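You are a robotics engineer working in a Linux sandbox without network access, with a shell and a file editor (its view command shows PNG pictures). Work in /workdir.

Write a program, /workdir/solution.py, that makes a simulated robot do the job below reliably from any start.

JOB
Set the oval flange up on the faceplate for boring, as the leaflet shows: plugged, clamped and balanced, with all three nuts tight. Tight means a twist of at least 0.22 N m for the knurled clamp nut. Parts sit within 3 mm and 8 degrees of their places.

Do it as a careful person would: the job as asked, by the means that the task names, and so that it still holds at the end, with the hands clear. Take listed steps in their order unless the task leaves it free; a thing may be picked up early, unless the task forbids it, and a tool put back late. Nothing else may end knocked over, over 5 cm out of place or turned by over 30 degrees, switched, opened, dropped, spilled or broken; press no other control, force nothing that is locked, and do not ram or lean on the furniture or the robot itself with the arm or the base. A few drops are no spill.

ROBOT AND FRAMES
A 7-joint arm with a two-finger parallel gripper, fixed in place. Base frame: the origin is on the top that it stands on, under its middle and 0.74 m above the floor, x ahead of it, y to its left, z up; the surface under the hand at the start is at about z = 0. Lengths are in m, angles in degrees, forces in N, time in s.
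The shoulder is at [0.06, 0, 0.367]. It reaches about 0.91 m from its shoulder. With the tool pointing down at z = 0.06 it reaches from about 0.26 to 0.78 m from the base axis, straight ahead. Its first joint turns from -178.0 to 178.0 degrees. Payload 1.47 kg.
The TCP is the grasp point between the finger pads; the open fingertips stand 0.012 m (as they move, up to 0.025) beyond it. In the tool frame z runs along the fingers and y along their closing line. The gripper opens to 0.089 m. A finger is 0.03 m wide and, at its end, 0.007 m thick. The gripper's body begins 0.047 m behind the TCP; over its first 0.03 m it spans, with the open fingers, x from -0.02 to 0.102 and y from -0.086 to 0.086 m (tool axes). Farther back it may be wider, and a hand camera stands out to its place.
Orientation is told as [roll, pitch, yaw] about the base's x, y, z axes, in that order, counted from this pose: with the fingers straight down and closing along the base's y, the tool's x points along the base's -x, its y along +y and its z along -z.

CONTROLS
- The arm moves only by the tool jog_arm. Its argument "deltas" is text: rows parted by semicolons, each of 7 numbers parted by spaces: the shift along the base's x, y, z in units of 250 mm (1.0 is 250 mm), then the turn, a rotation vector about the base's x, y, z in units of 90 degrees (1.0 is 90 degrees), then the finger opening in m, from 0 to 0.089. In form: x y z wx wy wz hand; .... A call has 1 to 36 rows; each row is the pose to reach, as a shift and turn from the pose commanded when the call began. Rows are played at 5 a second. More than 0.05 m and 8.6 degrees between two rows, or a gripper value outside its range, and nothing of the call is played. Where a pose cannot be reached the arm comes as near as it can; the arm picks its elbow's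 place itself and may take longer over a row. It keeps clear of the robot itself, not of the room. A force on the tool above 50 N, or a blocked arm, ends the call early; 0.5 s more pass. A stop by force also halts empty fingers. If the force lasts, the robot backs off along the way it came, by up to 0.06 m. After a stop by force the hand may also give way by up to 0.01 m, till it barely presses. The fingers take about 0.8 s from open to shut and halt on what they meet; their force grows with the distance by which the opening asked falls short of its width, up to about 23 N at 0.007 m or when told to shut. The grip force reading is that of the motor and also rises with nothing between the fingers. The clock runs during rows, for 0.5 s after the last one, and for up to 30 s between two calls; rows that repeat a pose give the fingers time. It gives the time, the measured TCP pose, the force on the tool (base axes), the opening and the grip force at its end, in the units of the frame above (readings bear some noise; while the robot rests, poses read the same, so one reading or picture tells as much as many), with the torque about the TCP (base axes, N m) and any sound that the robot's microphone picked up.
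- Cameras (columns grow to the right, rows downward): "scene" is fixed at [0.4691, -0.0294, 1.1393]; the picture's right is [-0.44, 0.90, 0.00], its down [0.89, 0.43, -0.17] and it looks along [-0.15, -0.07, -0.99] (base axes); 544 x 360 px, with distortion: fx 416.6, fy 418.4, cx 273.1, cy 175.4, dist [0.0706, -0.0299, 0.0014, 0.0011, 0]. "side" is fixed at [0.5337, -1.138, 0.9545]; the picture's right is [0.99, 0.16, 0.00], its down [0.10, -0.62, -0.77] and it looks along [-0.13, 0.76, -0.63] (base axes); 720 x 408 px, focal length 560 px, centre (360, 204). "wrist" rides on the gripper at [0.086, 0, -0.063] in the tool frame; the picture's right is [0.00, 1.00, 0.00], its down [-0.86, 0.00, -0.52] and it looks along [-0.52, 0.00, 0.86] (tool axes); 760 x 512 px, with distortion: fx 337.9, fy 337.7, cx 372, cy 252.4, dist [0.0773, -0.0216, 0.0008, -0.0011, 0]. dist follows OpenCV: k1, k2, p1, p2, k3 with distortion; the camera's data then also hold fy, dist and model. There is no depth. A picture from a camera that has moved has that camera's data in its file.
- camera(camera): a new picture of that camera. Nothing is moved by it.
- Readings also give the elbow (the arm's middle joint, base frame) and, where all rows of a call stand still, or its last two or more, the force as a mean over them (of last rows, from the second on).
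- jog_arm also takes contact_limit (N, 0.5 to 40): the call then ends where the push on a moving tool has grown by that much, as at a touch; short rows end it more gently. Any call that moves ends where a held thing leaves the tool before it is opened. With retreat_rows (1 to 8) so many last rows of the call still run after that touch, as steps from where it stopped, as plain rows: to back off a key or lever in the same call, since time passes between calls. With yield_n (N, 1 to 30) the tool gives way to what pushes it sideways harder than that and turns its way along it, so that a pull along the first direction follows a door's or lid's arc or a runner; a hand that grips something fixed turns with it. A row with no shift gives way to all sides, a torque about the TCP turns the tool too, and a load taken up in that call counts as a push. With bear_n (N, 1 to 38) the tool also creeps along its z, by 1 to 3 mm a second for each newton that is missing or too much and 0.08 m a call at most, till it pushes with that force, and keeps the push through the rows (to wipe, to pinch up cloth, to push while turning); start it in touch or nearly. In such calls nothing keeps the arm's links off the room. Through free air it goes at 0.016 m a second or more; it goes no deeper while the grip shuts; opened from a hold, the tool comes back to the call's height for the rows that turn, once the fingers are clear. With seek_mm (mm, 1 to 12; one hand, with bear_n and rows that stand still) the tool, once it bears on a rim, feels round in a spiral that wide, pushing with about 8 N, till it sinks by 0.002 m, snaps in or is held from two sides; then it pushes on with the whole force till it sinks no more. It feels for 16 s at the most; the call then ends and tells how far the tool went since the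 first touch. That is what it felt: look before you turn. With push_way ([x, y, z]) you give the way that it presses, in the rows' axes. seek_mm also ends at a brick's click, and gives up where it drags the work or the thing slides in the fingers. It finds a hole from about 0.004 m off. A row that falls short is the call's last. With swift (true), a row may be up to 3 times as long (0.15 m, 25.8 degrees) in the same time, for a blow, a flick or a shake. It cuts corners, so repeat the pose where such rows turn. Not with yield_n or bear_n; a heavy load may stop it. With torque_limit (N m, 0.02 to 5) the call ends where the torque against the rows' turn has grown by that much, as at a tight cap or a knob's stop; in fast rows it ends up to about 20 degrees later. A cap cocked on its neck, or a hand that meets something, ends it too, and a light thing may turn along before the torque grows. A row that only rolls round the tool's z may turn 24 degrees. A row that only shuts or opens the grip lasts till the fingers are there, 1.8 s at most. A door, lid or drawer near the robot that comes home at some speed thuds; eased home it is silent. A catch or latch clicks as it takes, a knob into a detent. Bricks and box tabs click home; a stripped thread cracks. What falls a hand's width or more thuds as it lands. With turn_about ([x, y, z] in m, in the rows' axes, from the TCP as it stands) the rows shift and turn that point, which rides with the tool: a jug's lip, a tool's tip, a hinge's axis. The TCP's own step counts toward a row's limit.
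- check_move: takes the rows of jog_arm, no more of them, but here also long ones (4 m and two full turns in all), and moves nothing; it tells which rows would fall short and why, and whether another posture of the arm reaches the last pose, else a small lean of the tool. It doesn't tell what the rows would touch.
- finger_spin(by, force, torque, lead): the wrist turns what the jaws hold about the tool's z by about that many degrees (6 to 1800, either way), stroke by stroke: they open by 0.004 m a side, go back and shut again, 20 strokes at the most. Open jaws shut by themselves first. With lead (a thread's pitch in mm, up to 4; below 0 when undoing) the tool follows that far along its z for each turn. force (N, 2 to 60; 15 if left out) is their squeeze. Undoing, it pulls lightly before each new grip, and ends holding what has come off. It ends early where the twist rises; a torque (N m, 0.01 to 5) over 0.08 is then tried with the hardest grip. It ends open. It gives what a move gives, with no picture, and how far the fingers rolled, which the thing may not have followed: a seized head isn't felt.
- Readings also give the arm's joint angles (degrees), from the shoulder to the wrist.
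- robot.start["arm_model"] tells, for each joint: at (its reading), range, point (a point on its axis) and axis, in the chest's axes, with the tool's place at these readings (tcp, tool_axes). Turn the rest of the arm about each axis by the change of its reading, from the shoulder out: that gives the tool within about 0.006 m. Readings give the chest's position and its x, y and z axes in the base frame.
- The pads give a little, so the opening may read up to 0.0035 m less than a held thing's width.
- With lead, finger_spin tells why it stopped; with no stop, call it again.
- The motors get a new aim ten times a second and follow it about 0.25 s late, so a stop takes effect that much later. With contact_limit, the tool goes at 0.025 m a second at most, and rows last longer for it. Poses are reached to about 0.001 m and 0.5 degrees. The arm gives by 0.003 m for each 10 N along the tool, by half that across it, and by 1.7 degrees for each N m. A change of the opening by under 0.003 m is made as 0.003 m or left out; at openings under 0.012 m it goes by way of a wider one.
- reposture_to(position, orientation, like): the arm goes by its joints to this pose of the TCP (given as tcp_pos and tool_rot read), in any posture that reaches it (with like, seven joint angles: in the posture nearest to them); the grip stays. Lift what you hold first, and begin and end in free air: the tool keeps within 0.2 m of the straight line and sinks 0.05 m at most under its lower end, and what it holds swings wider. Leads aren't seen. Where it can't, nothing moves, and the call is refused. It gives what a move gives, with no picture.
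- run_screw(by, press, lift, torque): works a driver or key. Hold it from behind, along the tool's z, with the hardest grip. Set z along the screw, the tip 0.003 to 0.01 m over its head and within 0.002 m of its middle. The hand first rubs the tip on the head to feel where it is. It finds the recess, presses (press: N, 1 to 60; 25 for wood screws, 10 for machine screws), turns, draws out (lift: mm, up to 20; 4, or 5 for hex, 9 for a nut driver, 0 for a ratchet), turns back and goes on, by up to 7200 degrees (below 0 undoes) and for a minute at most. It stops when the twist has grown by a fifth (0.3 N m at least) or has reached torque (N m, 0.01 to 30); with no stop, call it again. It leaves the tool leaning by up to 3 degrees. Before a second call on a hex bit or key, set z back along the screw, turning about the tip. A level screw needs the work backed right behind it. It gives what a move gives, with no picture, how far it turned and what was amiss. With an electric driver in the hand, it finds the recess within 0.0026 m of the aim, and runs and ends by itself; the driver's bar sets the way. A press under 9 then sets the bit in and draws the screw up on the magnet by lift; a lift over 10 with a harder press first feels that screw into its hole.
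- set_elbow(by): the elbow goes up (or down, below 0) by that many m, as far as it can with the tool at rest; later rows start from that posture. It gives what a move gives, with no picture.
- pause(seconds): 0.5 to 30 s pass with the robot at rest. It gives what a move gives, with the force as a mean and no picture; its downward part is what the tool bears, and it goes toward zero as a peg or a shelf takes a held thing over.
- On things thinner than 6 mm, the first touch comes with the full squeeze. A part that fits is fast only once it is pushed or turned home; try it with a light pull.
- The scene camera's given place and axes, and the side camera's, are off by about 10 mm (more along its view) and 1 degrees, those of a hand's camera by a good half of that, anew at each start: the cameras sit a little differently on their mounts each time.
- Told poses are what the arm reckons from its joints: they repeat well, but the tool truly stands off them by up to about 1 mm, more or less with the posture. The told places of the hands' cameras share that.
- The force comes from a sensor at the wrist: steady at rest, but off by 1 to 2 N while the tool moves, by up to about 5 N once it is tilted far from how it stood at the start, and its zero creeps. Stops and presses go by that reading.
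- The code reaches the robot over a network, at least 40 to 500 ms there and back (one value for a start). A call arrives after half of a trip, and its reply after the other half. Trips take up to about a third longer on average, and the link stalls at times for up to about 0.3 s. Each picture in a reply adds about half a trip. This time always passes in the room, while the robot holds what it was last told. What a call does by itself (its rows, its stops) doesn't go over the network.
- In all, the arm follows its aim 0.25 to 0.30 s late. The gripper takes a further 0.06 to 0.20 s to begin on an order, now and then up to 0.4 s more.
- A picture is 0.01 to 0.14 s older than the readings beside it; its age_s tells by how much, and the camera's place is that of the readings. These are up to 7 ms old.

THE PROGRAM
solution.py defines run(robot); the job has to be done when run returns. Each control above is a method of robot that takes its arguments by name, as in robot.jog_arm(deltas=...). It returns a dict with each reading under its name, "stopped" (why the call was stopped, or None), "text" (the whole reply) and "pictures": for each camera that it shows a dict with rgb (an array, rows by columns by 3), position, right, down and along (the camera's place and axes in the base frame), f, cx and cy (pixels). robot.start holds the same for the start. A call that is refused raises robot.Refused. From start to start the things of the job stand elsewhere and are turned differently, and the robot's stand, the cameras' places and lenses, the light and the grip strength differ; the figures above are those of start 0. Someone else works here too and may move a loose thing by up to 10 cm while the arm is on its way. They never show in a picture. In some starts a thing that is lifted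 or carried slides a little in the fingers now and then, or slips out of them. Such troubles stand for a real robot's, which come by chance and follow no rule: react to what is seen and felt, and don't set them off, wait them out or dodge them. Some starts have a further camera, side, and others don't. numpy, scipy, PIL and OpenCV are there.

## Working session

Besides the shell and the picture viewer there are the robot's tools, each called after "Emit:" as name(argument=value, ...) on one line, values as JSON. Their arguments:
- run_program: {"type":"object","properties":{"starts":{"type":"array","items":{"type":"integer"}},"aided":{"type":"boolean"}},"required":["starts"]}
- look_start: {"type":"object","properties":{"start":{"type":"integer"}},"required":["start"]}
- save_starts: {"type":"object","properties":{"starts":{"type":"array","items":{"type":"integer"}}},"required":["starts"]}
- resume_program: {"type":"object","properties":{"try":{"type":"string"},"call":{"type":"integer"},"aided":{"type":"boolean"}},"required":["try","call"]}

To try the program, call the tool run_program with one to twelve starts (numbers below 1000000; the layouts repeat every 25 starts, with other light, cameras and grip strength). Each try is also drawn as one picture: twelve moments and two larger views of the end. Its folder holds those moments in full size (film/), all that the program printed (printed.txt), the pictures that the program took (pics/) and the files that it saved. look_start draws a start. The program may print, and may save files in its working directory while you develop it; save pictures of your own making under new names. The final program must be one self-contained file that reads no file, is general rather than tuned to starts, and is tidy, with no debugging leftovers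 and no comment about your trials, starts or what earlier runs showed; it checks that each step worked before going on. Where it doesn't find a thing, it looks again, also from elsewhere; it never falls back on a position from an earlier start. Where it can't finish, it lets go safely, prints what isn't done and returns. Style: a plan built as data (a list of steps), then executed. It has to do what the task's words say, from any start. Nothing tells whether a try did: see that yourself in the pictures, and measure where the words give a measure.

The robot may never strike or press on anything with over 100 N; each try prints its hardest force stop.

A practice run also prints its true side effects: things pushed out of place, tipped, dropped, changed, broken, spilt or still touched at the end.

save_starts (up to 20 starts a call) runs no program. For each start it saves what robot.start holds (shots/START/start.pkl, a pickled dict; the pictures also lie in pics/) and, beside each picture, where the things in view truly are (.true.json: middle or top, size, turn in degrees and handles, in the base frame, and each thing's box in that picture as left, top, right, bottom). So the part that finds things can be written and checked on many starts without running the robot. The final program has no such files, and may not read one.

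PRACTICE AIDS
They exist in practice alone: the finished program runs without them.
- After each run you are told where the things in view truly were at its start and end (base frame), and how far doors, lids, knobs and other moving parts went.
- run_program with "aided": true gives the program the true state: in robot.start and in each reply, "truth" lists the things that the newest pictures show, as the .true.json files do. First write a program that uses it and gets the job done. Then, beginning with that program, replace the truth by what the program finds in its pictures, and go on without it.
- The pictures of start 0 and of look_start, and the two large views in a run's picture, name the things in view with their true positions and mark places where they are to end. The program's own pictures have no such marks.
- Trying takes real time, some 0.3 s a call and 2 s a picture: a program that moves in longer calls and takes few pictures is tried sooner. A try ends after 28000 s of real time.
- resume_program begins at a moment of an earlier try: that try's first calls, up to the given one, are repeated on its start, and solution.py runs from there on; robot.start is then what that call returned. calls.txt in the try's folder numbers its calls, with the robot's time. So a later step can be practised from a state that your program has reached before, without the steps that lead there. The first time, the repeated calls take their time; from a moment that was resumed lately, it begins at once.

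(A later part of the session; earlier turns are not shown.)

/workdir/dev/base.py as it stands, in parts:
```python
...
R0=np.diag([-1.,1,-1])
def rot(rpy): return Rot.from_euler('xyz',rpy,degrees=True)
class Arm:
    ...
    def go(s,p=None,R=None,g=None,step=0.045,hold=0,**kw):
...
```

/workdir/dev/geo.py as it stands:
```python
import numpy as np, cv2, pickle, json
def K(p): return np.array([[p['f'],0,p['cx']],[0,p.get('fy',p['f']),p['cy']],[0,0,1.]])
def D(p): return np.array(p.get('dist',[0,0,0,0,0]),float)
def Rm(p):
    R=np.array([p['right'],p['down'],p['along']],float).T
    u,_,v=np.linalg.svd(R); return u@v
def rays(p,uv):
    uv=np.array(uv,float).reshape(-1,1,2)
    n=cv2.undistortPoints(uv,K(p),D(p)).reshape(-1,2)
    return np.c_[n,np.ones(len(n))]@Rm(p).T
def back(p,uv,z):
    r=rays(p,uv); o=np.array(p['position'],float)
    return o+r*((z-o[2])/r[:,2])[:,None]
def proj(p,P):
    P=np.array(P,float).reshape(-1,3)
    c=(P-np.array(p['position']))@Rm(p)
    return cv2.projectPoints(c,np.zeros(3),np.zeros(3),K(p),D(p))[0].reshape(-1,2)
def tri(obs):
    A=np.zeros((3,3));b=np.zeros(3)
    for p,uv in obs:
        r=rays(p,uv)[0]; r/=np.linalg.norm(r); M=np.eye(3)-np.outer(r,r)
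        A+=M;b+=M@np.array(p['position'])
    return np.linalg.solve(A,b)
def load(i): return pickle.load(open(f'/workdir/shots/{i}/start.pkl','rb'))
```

View /workdir/pics/m.png

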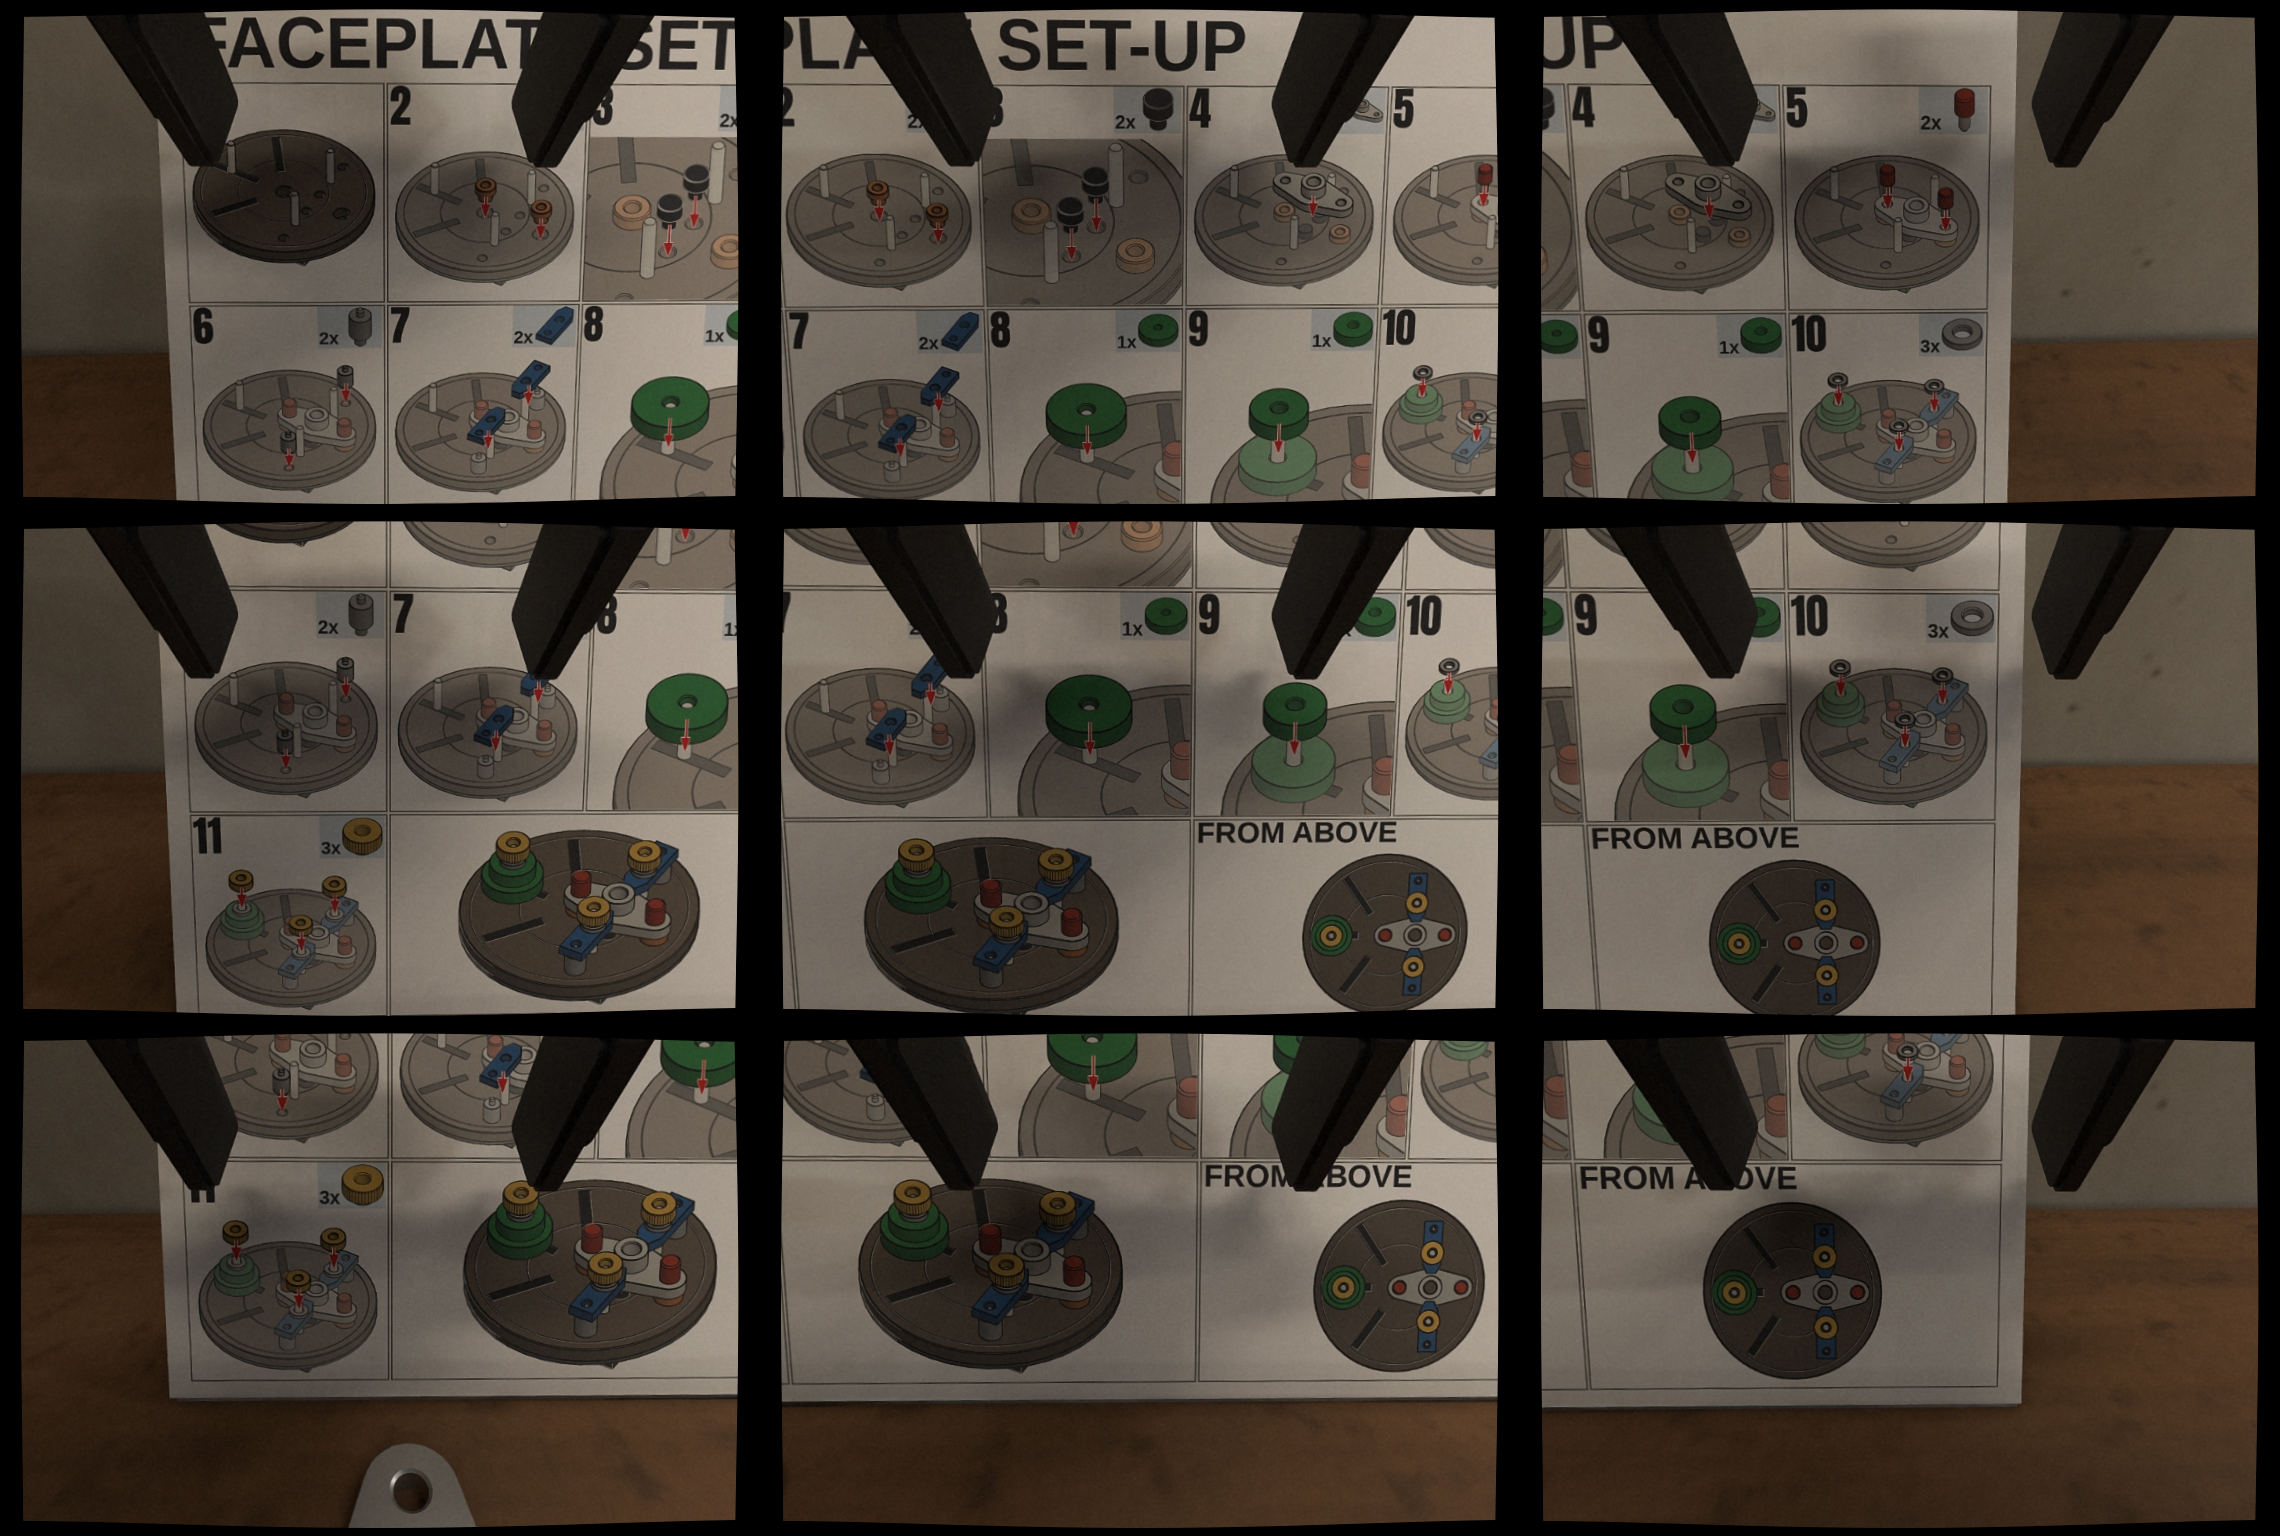

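```bash
cd /workdir/dev; python3 -c "
from geo import *
from PIL import Image
m=np.array(Image.open('../pics/m.png')).astype(float)
def c(x0,y0,x1,y1,s): return cv2.resize(np.clip(m[y0:y1,x0:x1]*1.5,0,255).astype(np.uint8),None,fx=s,fy=s,interpolation=cv2.INTER_CUBIC)
a=np.hstack([c(780,80,1400,310,2.5)])
b=np.hstack([c(170,300,790,530,2.5)])
d=np.hstack([c(850,810,1470,1040,2.5)])
Image.fromarray(np.vstack([a,b,d])).save('../pics/m2.png')
for i in range(12):
    t=json.load(open(f'../shots/{i}/pics/000_scene.true.json'))['things']
    print(i,len(t),[(x['name'],x['centre'],x['tilt'],x['size']) for x in t if x['tilt'] or x['foot_top_z'][0] not in (0,0.02)], set(x['name'] for x in t)-set(['oval flange','locating bush','rest button','red locating plug','heel post','blue strap clamp','large balance weight','small balance weight','thick clamp washer']))
"
```

```text
0 16 [] set()
1 16 [] set()
2 16 [('locating bush', [0.16, 0.012, 0.019], 0, [0.026, 0.026, 0.022])] set()
3 16 [] set()
4 16 [] {'knurled clamp nut'}
5 16 [] set()
6 16 [] set()
7 16 [('heel post', [0.34, 0.308, 0.01], 90, [0.02, 0.02, 0.041])] set()
8 16 [] set()
9 16 [] set()
10 16 [] set()
11 16 [('locating bush', [0.178, 0.038, 0.019], 0, [0.026, 0.026, 0.022])] set()
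```

View /workdir/pics/m2.png

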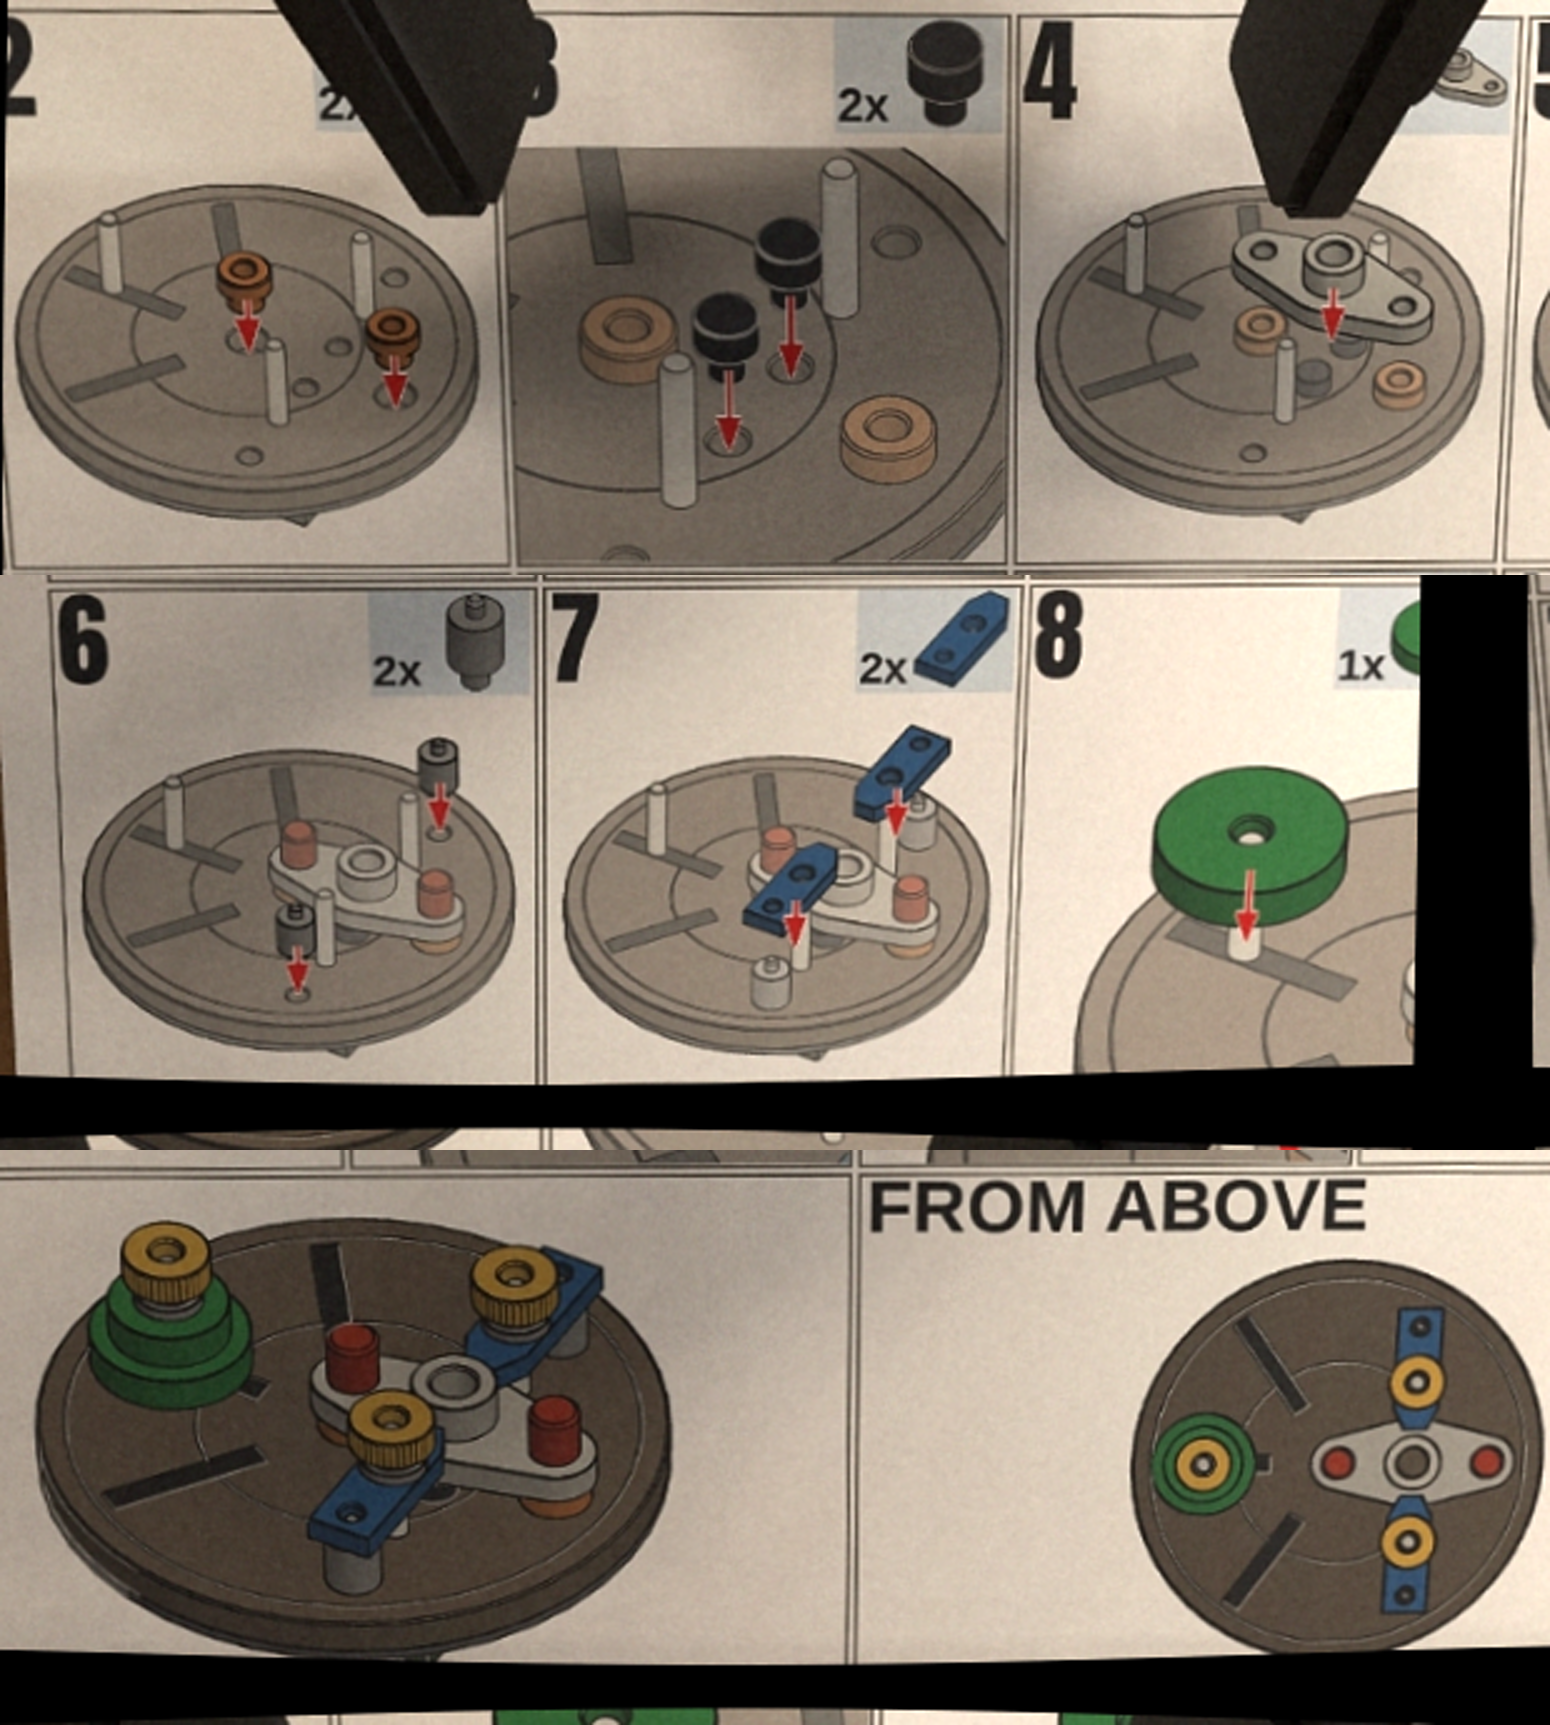

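```bash
cd /workdir/dev; python3 -c "
from geo import *
from PIL import Image
out=[]
for i,c in ((2,(0.16,0.012,0.02)),(11,(0.178,0.038,0.02)),(7,(0.34,0.308,0.01)),(5,(0.16,0.0,0.02))):
    d=load(i); row=[]
    for cam in ('scene','side'):
        if cam not in d['pictures']: row.append(np.zeros((400,400,3),np.uint8)); continue
        p=d['pictures'][cam]; u,v=proj(p,c)[0]
        row.append(cv2.resize(cv2.getRectSubPix(p['rgb'],(130,130),(u,v)),(400,400),interpolation=cv2.INTER_CUBIC))
    out.append(np.vstack(row))
Image.fromarray(np.hstack(out)).save('../pics/m2.png')
for i in range(12):
    d=load(i)
    t=json.load(open(f'../shots/{i}/pics/000_scene.true.json'))['things']
    r=sorted((round(np.hypot(x['centre'][0]-0.06,x['centre'][1]),3),x['name'][-6:],*x['centre'][:2]) for x in t)
    print(i,d['tcp_pos'],d['chest position'],list(d['pictures']),r[:2],r[-1],round(d['pictures']['wrist']['f']))
"
```

```text
0 [0.3329, -0.3178, 0.3076] [-0.0002, -0.0, 0.3669] ['scene', 'wrist', 'side'] [(np.float64(0.216), 'g plug', 0.27, -0.052), (np.float64(0.231), 'g plug', 0.254, -0.125)] (np.float64(0.671), 'washer', 0.652, -0.315) 338
1 [0.5237, 0.0207, 0.3242] [0.0002, -0.0, 0.367] ['scene', 'wrist', 'side'] [(np.float64(0.219), 'g bush', 0.266, -0.073), (np.float64(0.359), 'flange', 0.417, -0.04)] (np.float64(0.751), 'washer', 0.724, -0.351) 338
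2 [0.3101, -0.3504, 0.3354] [0.0001, 0.0002, 0.3668] ['scene', 'wrist', 'side'] [(np.float64(0.101), 'g bush', 0.16, 0.012), (np.float64(0.26), 'l post', 0.248, -0.18)] (np.float64(0.717), 'washer', 0.629, -0.437) 338
3 [0.3511, 0.2963, 0.3211] [-0.0001, -0.0, 0.3668] ['scene', 'wrist', 'side'] [(np.float64(0.324), 'g plug', 0.37, -0.093), (np.float64(0.35), 'g plug', 0.264, 0.284)] (np.float64(0.821), 'weight', 0.821, -0.309) 338
4 [0.4427, 0.1347, 0.3077] [0.0001, 0.0, 0.367] ['scene', 'wrist', 'side'] [(np.float64(0.216), 'l post', 0.276, -0.002), (np.float64(0.305), 'g plug', 0.339, 0.124)] (np.float64(0.755), 'mp nut', 0.732, -0.345) 338
5 [0.4427, -0.134, 0.2985] [0.0, 0.0001, 0.367] ['scene', 'wrist', 'side'] [(np.float64(0.176), 'g bush', 0.099, -0.172), (np.float64(0.232), 'l post', 0.243, -0.142)] (np.float64(0.708), 'weight', 0.254, -0.681) 338
6 [0.3474, 0.1437, 0.3609] [-0.0001, -0.0, 0.3669] ['scene', 'wrist', 'side'] [(np.float64(0.182), 'g bush', 0.177, -0.139), (np.float64(0.206), 'g bush', 0.254, -0.07)] (np.float64(0.75), 'weight', 0.798, -0.132) 338
7 [0.4691, -0.0047, 0.3511] [-0.0001, 0.0002, 0.3671] ['scene', 'wrist', 'side'] [(np.float64(0.285), 'g bush', 0.338, -0.061), (np.float64(0.308), 'button', 0.347, -0.113)] (np.float64(0.735), 'weight', 0.674, -0.404) 338
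8 [0.4533, 0.2829, 0.2915] [-0.0, -0.0001, 0.367] ['scene', 'wrist', 'side'] [(np.float64(0.266), 'button', 0.282, 0.146), (np.float64(0.317), 'l post', 0.335, 0.158)] (np.float64(0.646), 'washer', 0.602, 0.352) 338
9 [0.3265, -0.2366, 0.307] [0.0, 0.0002, 0.3669] ['scene', 'wrist', 'side'] [(np.float64(0.198), 'g plug', 0.208, 0.131), (np.float64(0.267), 'g plug', 0.299, 0.118)] (np.float64(0.802), 'weight', 0.772, -0.37) 338
10 [0.3595, 0.0985, 0.3495] [-0.0002, -0.0, 0.3669] ['scene', 'wrist', 'side'] [(np.float64(0.311), 'g bush', 0.003, 0.306), (np.float64(0.312), 'button', 0.329, 0.159)] (np.float64(0.73), 'washer', 0.722, 0.307) 338
11 [0.4338, -0.1624, 0.2951] [0.0001, -0.0001, 0.3671] ['scene', 'wrist', 'side'] [(np.float64(0.124), 'g bush', 0.178, 0.038), (np.float64(0.307), 'g bush', 0.359, -0.071)] (np.float64(0.772), 'weight', 0.788, -0.258) 338
```

View /workdir/pics/m2.png

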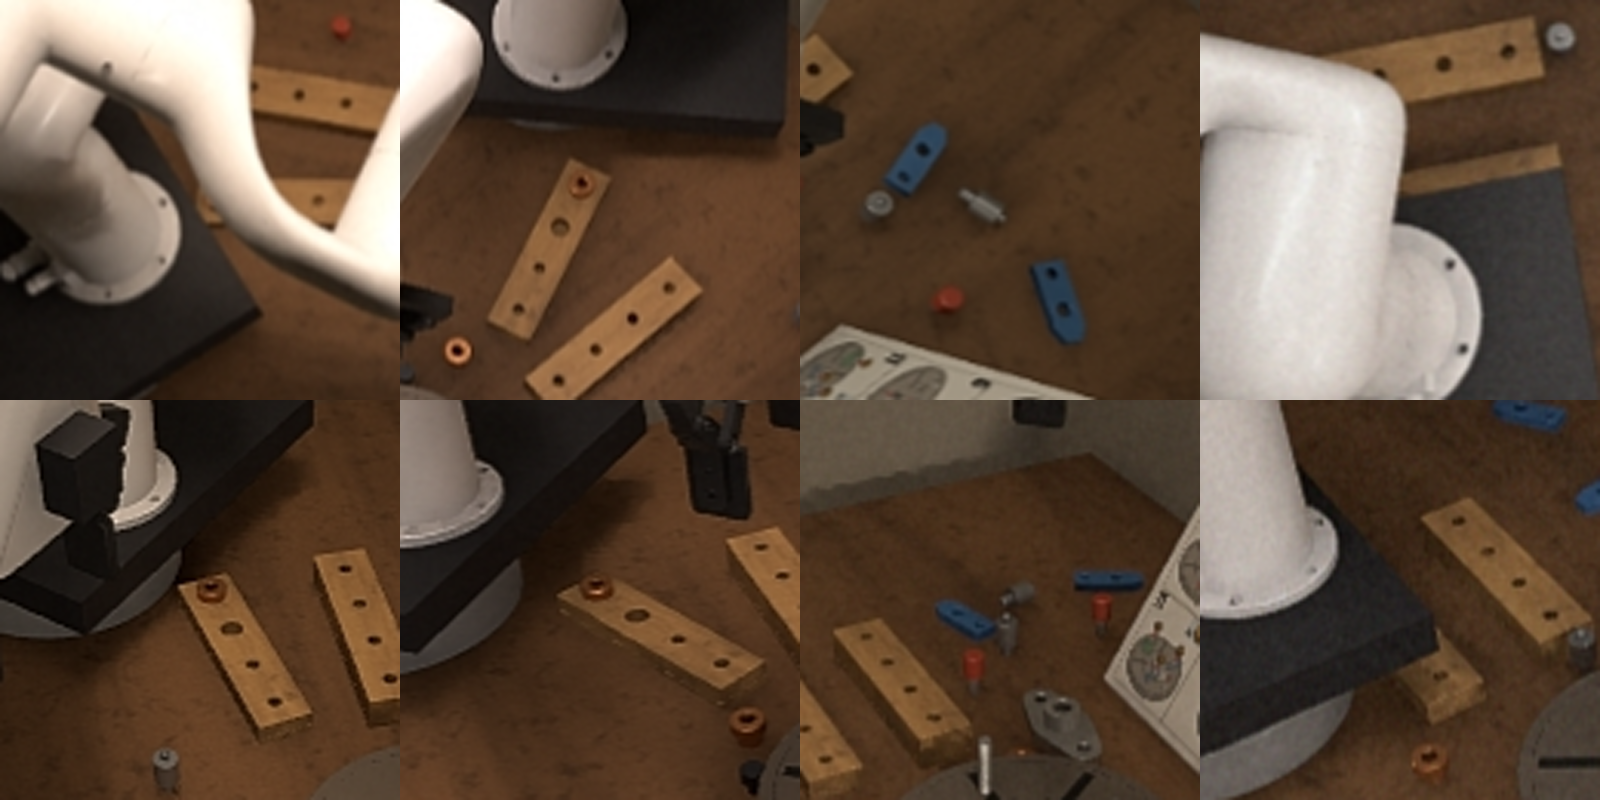

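```bash
cd /workdir
cd dev; python3 -c "
from geo import *
from base import *
for i in range(12):
    d=load(i); w=d['pictures']['wrist']; R=rot(d['tool_rot']).as_matrix()@R0
    print(i,np.round(R.T@(w['position']-d['tcp_pos']),4),np.round(R.T@w['along'],3),np.round(R.T@w['right'],3),w['f'],w['cx'],w['cy'],w['dist'])
"; cd ..
cat dev/base.py > solution.py; cat >> solution.py <<'EOF'
def run(robot):
    a=Arm(robot)
    def view(t,yaw,pitch,d,name):
        R=rot([0,0,yaw])*rot([0,pitch,0]); M=R.as_matrix()@R0
        c=np.array(t)-M@np.array([-0.35,0,0.937])*d
        p=c-M@np.array([0.086,0,-0.063])
        r=a.go(p,R,hold=1); print(name,np.round(p,3),r['joint angles'],r['stopped'])
        robot.camera(camera='wrist')
    C=(0.416,-0.10,0.03)
    a.go([0.36,-0.15,0.3],rot([0,0,10]))
    view(C,10,20,0.24,'top')
    view(C,10,0,0.19,'a')
    view(C,70,0,0.19,'b')
    view(C,135,0,0.19,'c')
    view(C,135,20,0.17,'c2')
    view(C,180,0,0.19,'d')
    view(C,225,0,0.19,'e')
    view(C,270,0,0.19,'f')
    view(C,315,0,0.19,'g')
    view(C,315,-30,0.25,'h')
    a.go([0.4,-0.15,0.25],rot([0,0,225]))
    a.go([0.4,-0.15,0.25],rot([0,0,110]))
    for t in [(0.26,-0.09,0.02),(0.342,-0.206,0.02),(0.47,-0.25,0.01),(0.6,-0.26,0.02),(0.416,0.078,0.02),(0.32,0.2,0.02),(0.26,0.22,0.02)]:
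        a.go([a.p[0],a.p[1],0.17])
        a.go([t[0],t[1]-0.03,0.17],rot([0,0,110]))
        view(t,110,0,0.135,'p')
        view(t,110,-35,0.16,'q')
    a.go([a.p[0],a.p[1],0.2])
    a.go([0.4,0.1,0.25],rot([0,0,110]))
    a.go([0.4,0.0,0.25],rot([0,0,180]))
    robot.camera(camera='wrist');robot.camera(camera='side');robot.camera(camera='scene')
    print(robot.check_move(deltas='-0.9 0 -0.85 0 0 0 0.04')['text'])
    print(robot.check_move(deltas='1.6 -1.2 -0.9 0 0 0 0.04'))
EOF
```

```text
0 [ 0.086  -0.0005 -0.0625] [-0.519  0.     0.855] [ 0.     1.    -0.001] 337.9 372.0 252.4 [ 0.0773 -0.0216  0.0008 -0.0011  0.    ]
1 [ 0.0866  0.0005 -0.0622] [-0.517 -0.     0.856] [-0.002  1.    -0.001] 337.9 372.0 252.4 [ 0.0773 -0.0216  0.0008 -0.0011  0.    ]
2 [ 0.086  -0.0008 -0.0624] [-0.518  0.001  0.855] [-0.001  1.    -0.002] 337.9 372.0 252.4 [ 0.0773 -0.0216  0.0008 -0.0011  0.    ]
3 [ 0.0864  0.0006 -0.0625] [-0.517  0.001  0.856] [ 0.001  1.    -0.   ] 337.9 372.0 252.4 [ 0.0773 -0.0216  0.0008 -0.0011  0.    ]
4 [ 0.0859 -0.0005 -0.0623] [-0.518  0.     0.856] [-0.  1. -0.] 337.9 372.0 252.4 [ 0.0773 -0.0216  0.0008 -0.0011  0.    ]
5 [ 0.0856  0.0002 -0.0622] [-0.519 -0.     0.855] [-0.002  1.    -0.001] 337.9 372.0 252.4 [ 0.0773 -0.0216  0.0008 -0.0011  0.    ]
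6 [ 0.0867 -0.0002 -0.0629] [-0.516 -0.001  0.857] [0.001 1.    0.001] 337.9 372.0 252.4 [ 0.0773 -0.0216  0.0008 -0.0011  0.    ]
7 [ 0.086   0.0005 -0.0624] [-0.517 -0.001  0.856] [0.001 1.    0.002] 337.9 372.0 252.4 [ 0.0773 -0.0216  0.0008 -0.0011  0.    ]
8 [ 0.0863 -0.0009 -0.0624] [-0.52   0.001  0.854] [-0.     1.    -0.001] 337.9 372.0 252.4 [ 0.0773 -0.0216  0.0008 -0.0011  0.    ]
9 [ 0.0868 -0.0002 -0.0625] [-0.517  0.001  0.856] [-0.     1.    -0.001] 337.9 372.0 252.4 [ 0.0773 -0.0216  0.0008 -0.0011  0.    ]
10 [ 0.0864 -0.0005 -0.0623] [-0.517  0.     0.856] [-0.001  1.    -0.001] 337.9 372.0 252.4 [ 0.0773 -0.0216  0.0008 -0.0011  0.    ]
11 [ 0.0858 -0.     -0.0627] [-0.516  0.002  0.857] [-0.     1.    -0.002] 337.9 372.0 252.4 [ 0.0773 -0.0216  0.0008 -0.0011  0.    ]
```

Emit:
run_program(starts=[0])

```text
start 0: the program ran to its end; ended at 88 s after 73 calls; force stops 0; side effects: none; picture: runs/004_start0/film.png
truly, at the start (base frame, m): oval flange middle [0.416, 0.078, 0.014], turned -138.0 degrees; locating bush middle [0.159, 0.264, 0.011], turned -63.0 degrees; rest button middle [0.342, -0.206, 0.011], turned 26.0 degrees; red locating plug middle [0.27, -0.052, 0.021], turned -75.0 degrees; heel post middle [0.222, 0.242, 0.021], turned -21.0 degrees; blue strap clamp middle [0.289, 0.219, 0.005], turned 118.0 degrees; locating bush middle [0.336, 0.187, 0.011], turned 144.0 degrees; rest button middle [0.294, 0.144, 0.011], turned 160.0 degrees; red locating plug middle [0.254, -0.125, 0.021], turned 146.0 degrees; heel post middle [0.346, 0.274, 0.021], turned 38.0 degrees; blue strap clamp middle [0.256, 0.371, 0.005], turned 121.0 degrees; large balance weight middle [0.688, -0.21, 0.007], turned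 -70.0 degrees; small balance weight middle [0.545, -0.341, 0.007], turned 9.0 degrees; thick clamp washer middle [0.585, -0.246, 0.023], turned -46.0 degrees; thick clamp washer middle [0.619, -0.28, 0.023], turned -46.0 degrees; thick clamp washer middle [0.652, -0.315, 0.023], turned -46.0 degrees
truly, at the end (base frame, m): oval flange middle [0.416, 0.078, 0.014], turned -138.0 degrees; locating bush middle [0.159, 0.264, 0.011], turned -63.0 degrees; rest button middle [0.342, -0.206, 0.011], turned 26.0 degrees; red locating plug middle [0.27, -0.052, 0.021], turned -75.0 degrees; heel post middle [0.222, 0.242, 0.021], turned -21.0 degrees; blue strap clamp middle [0.289, 0.219, 0.005], turned 118.0 degrees; locating bush middle [0.336, 0.187, 0.011], turned 144.0 degrees; rest button middle [0.294, 0.144, 0.011], turned 160.0 degrees; red locating plug middle [0.254, -0.125, 0.021], turned 146.0 degrees; heel post middle [0.346, 0.274, 0.021], turned 38.0 degrees; blue strap clamp middle [0.256, 0.371, 0.005], turned 121.0 degrees; large balance weight middle [0.688, -0.21, 0.007], turned -70.0 degrees; small balance weight middle [0.545, -0.341, 0.007], turned 9.0 degrees; thick clamp washer middle [0.585, -0.246, 0.023], turned -46.0 degrees; thick clamp washer middle [0.619, -0.28, 0.023], turned -46.0 degrees; thick clamp washer middle [0.652, -0.315, 0.023], turned -46.0 degrees
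top [ 0.472 -0.09   0.181] [-34.3, 19.1, 26.6, 118.6, -15.8, 64.6, 172.0] None
a [ 0.435 -0.097  0.145] [-42.1, 5.7, 26.9, 146.0, -5.3, 29.1, 159.4] None
b [ 0.423 -0.082  0.145] [-43.2, 3.1, 30.0, 149.2, -3.3, 28.2, 99.6] None
c [ 0.402 -0.086  0.145] [-43.3, -0.5, 29.3, 152.9, 0.6, 27.7, 30.5] None
c2 [ 0.375 -0.059  0.111] [-49.4, 2.4, 32.3, 160.3, -89.6, 10.3, 116.0] None
d [ 0.396 -0.1    0.145] [-39.8, -0.7, 23.3, 153.2, 0.6, 27.6, -17.0] None
e [ 0.402 -0.114  0.145] [-39.8, 1.0, 21.3, 151.4, -1.0, 27.8, -62.5] None
f [ 0.416 -0.12   0.145] [-40.3, 3.5, 21.4, 148.2, -3.0, 28.7, -106.1] None
g [ 0.43  -0.114  0.145] [-41.2, 5.4, 23.6, 146.2, -4.8, 29.0, -148.2] None
h [ 0.355 -0.039  0.178] [-2.5, -24.9, -2.9, 173.8, -71.6, 20.9, -74.3] None
p [ 0.247 -0.054  0.083] [4.6, -7.7, -36.2, 180.8, -40.2, 7.3, 78.7] None
q [ 0.269 -0.114  0.108] [73.4, -21.3, -119.2, 150.2, -3.7, 51.2, 30.9] None
p [ 0.329 -0.17   0.083] [29.6, 16.6, -51.9, 156.7, 45.7, 18.2, 4.7] None
q [ 0.351 -0.23   0.108] [-4.4, 38.5, -44.8, 117.3, 38.1, 76.2, -4.2] None
p [ 0.457 -0.214  0.073] [16.6, 35.2, -41.6, 129.2, 46.6, 31.8, 8.6] None
q [ 0.479 -0.274  0.098] [-16.7, 54.7, -33.5, 83.2, 39.8, 87.4, 7.8] None
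p [ 0.587 -0.224  0.083] [10.6, 48.7, -38.5, 100.8, 40.9, 45.5, 21.7] None
q [ 0.609 -0.284  0.108] [-30.7, 83.5, -24.1, 20.3, 41.0, 105.8, 31.5] None
p [0.403 0.114 0.083] [28.6, 13.8, -8.1, 151.2, -3.4, 15.0, 94.0] None
q [0.425 0.054 0.108] [-12.6, 18.1, 8.0, 137.8, 38.8, 46.0, 32.9] None
p [0.307 0.236 0.083] [2.3, 16.4, 36.8, 151.4, -37.8, 20.4, 144.3] None
q [0.329 0.176 0.108] [-67.1, 39.0, 70.2, 159.0, -18.8, 18.1, 90.3] None
p [0.247 0.256 0.083] [-86.1, -11.8, 146.4, 157.3, 17.2, 15.5, 114.1] None
q [0.269 0.196 0.108] [-121.5, -1.8, 151.9, 162.5, 76.3, 33.8, 29.1] None
would fall short: row 1 (row 1: the arm would meet the robot's body; short by 0.155 m and 0.0 degrees; no clear posture reaches the last pose from here; it does with the tool turned by [-21.0, 21.0, -1.0] degrees about the base axes)
{'stopped': None, 'text': 'would fall short: row 1 (row 1: the arm is stretched; short by 0.072 m and 0.0 degrees; no clear posture reaches the last pose from here)', 'would fall short': 'row 1 (row 1: the arm is stretched; short by 0.072 m and 0.0 degrees; no clear posture reaches the last pose from here)', 'pictures': {}}
```

```bash
cd /workdir; cat >> dev/geo.py <<'EOF'
import glob
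from PIL import Image
def pics(run,cam='wrist'):
    out=[]
    for f in sorted(glob.glob(f'/workdir/runs/{run}*/pics/*_{cam}.json'),key=lambda s:int(s.split('/')[-1].split('_')[0])):
        p=json.load(open(f)); p['rgb']=np.array(Image.open(f[:-4]+'png').convert('RGB')); p['file']=f[:-4]+'png'; out.append(p)
    return out
def mont(ims,n,name='m2',s=1,gain=1):
    ims=[cv2.resize(np.clip(np.asarray(i,float)*gain,0,255).astype(np.uint8),None,fx=s,fy=s,interpolation=cv2.INTER_AREA if s<1 else cv2.INTER_CUBIC) for i in ims]
    h=max(i.shape[0] for i in ims); w=max(i.shape[1] for i in ims)
    m=np.zeros((h*((len(ims)+n-1)//n),w*n,3),np.uint8)
    for k,i in enumerate(ims):
        if i.ndim==2: i=np.dstack([i]*3)
        m[k//n*h:k//n*h+i.shape[0],k%n*w:k%n*w+i.shape[1]]=i
    Image.fromarray(m).save(f'/workdir/pics/{name}.png')
EOF
cd dev; head -8 ../runs/004_start0/calls.txt; python3 -c "
from geo import *
P=pics('004'); print(len(P),[p['file'][-14:] for p in P])
mont([P[i]['rgb'] for i in (1,2,4,5,8,10)],3,s=0.85,gain=1.4)
"
```

```text
1 2.3 s jog_arm
2 4.0 s jog_arm
3 4.1 s camera
4 6.5 s jog_arm
5 6.7 s camera
6 9.2 s jog_arm
7 9.4 s camera
8 12.0 s jog_arm
26 ['/000_wrist.png', '/003_wrist.png', '/006_wrist.png', '/008_wrist.png', '/011_wrist.png', '/013_wrist.png', '/015_wrist.png', '/018_wrist.png', '/020_wrist.png', '/022_wrist.png', '/025_wrist.png', '/032_wrist.png', '/035_wrist.png', '/039_wrist.png', '/042_wrist.png', '/046_wrist.png', '/049_wrist.png', '/053_wrist.png', '/056_wrist.png', '/061_wrist.png', '/063_wrist.png', '/068_wrist.png', '/070_wrist.png', '/075_wrist.png', '/077_wrist.png', '/082_wrist.png']
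```

View /workdir/pics/m2.png

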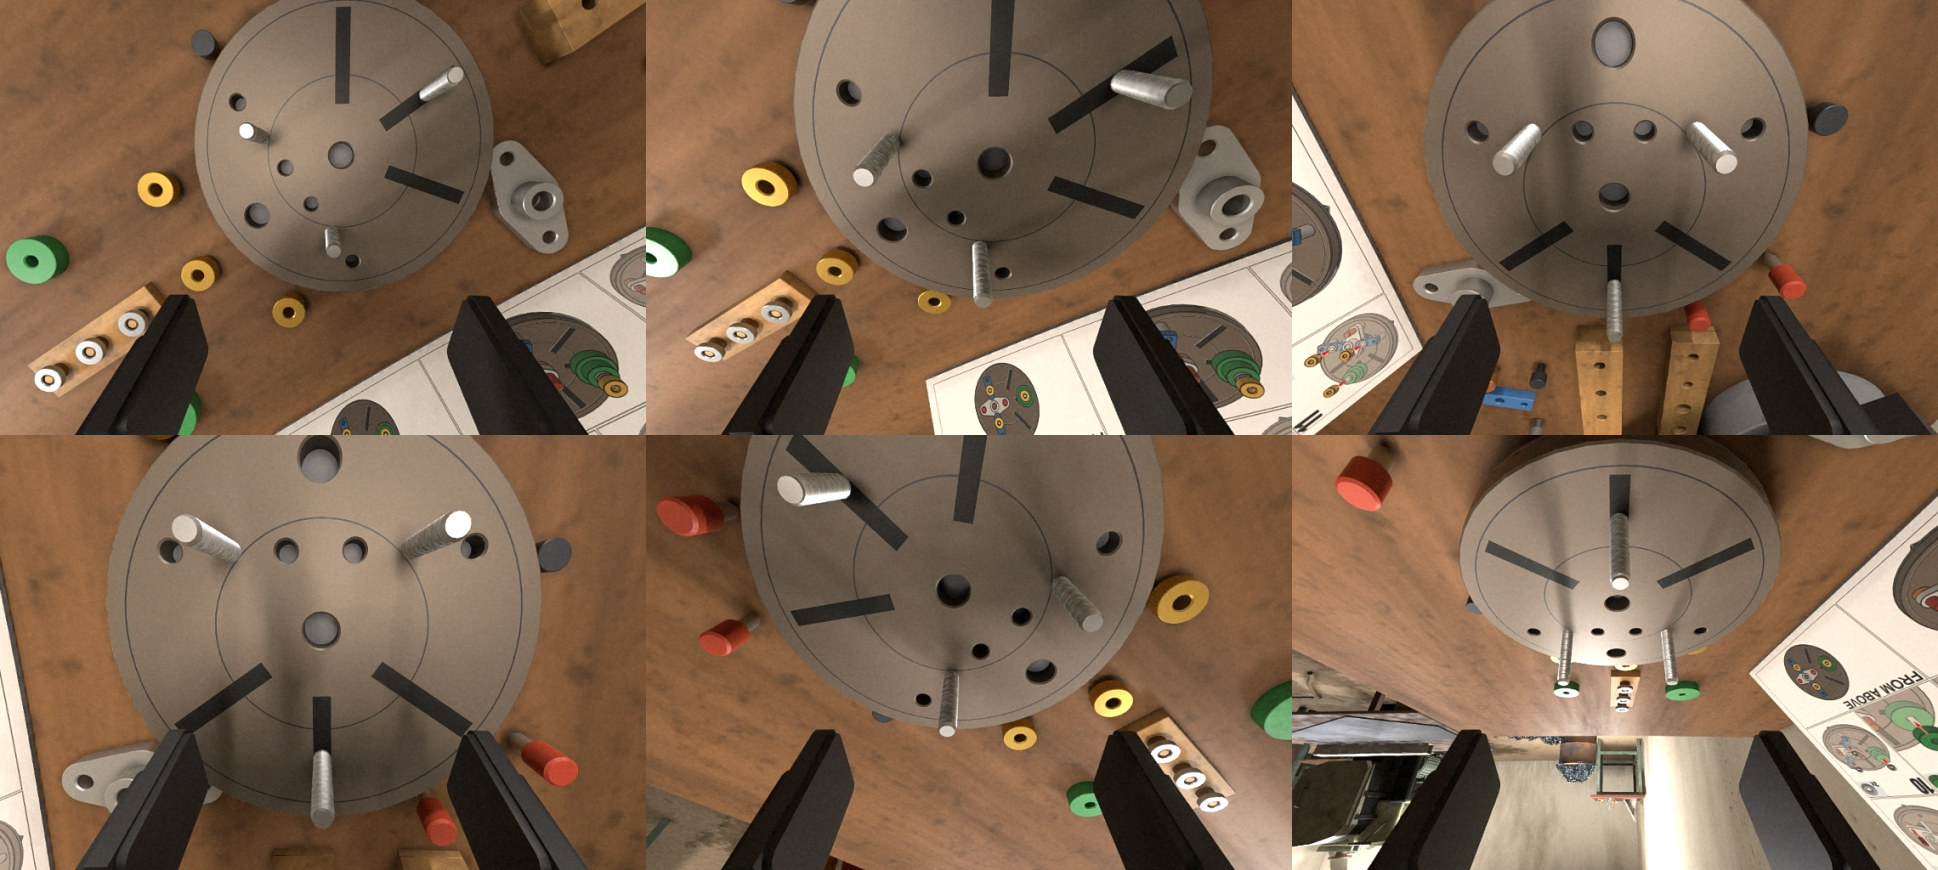

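```bash
cd /workdir/dev; python3 -c "
from geo import *
P=pics('004')
mont([P[i]['rgb'][40:400,130:630] for i in (12,14,16,17,18,19,20,21,22,23,24,25)],4,s=1,gain=1.4)
"
```

```text
(no output)
```

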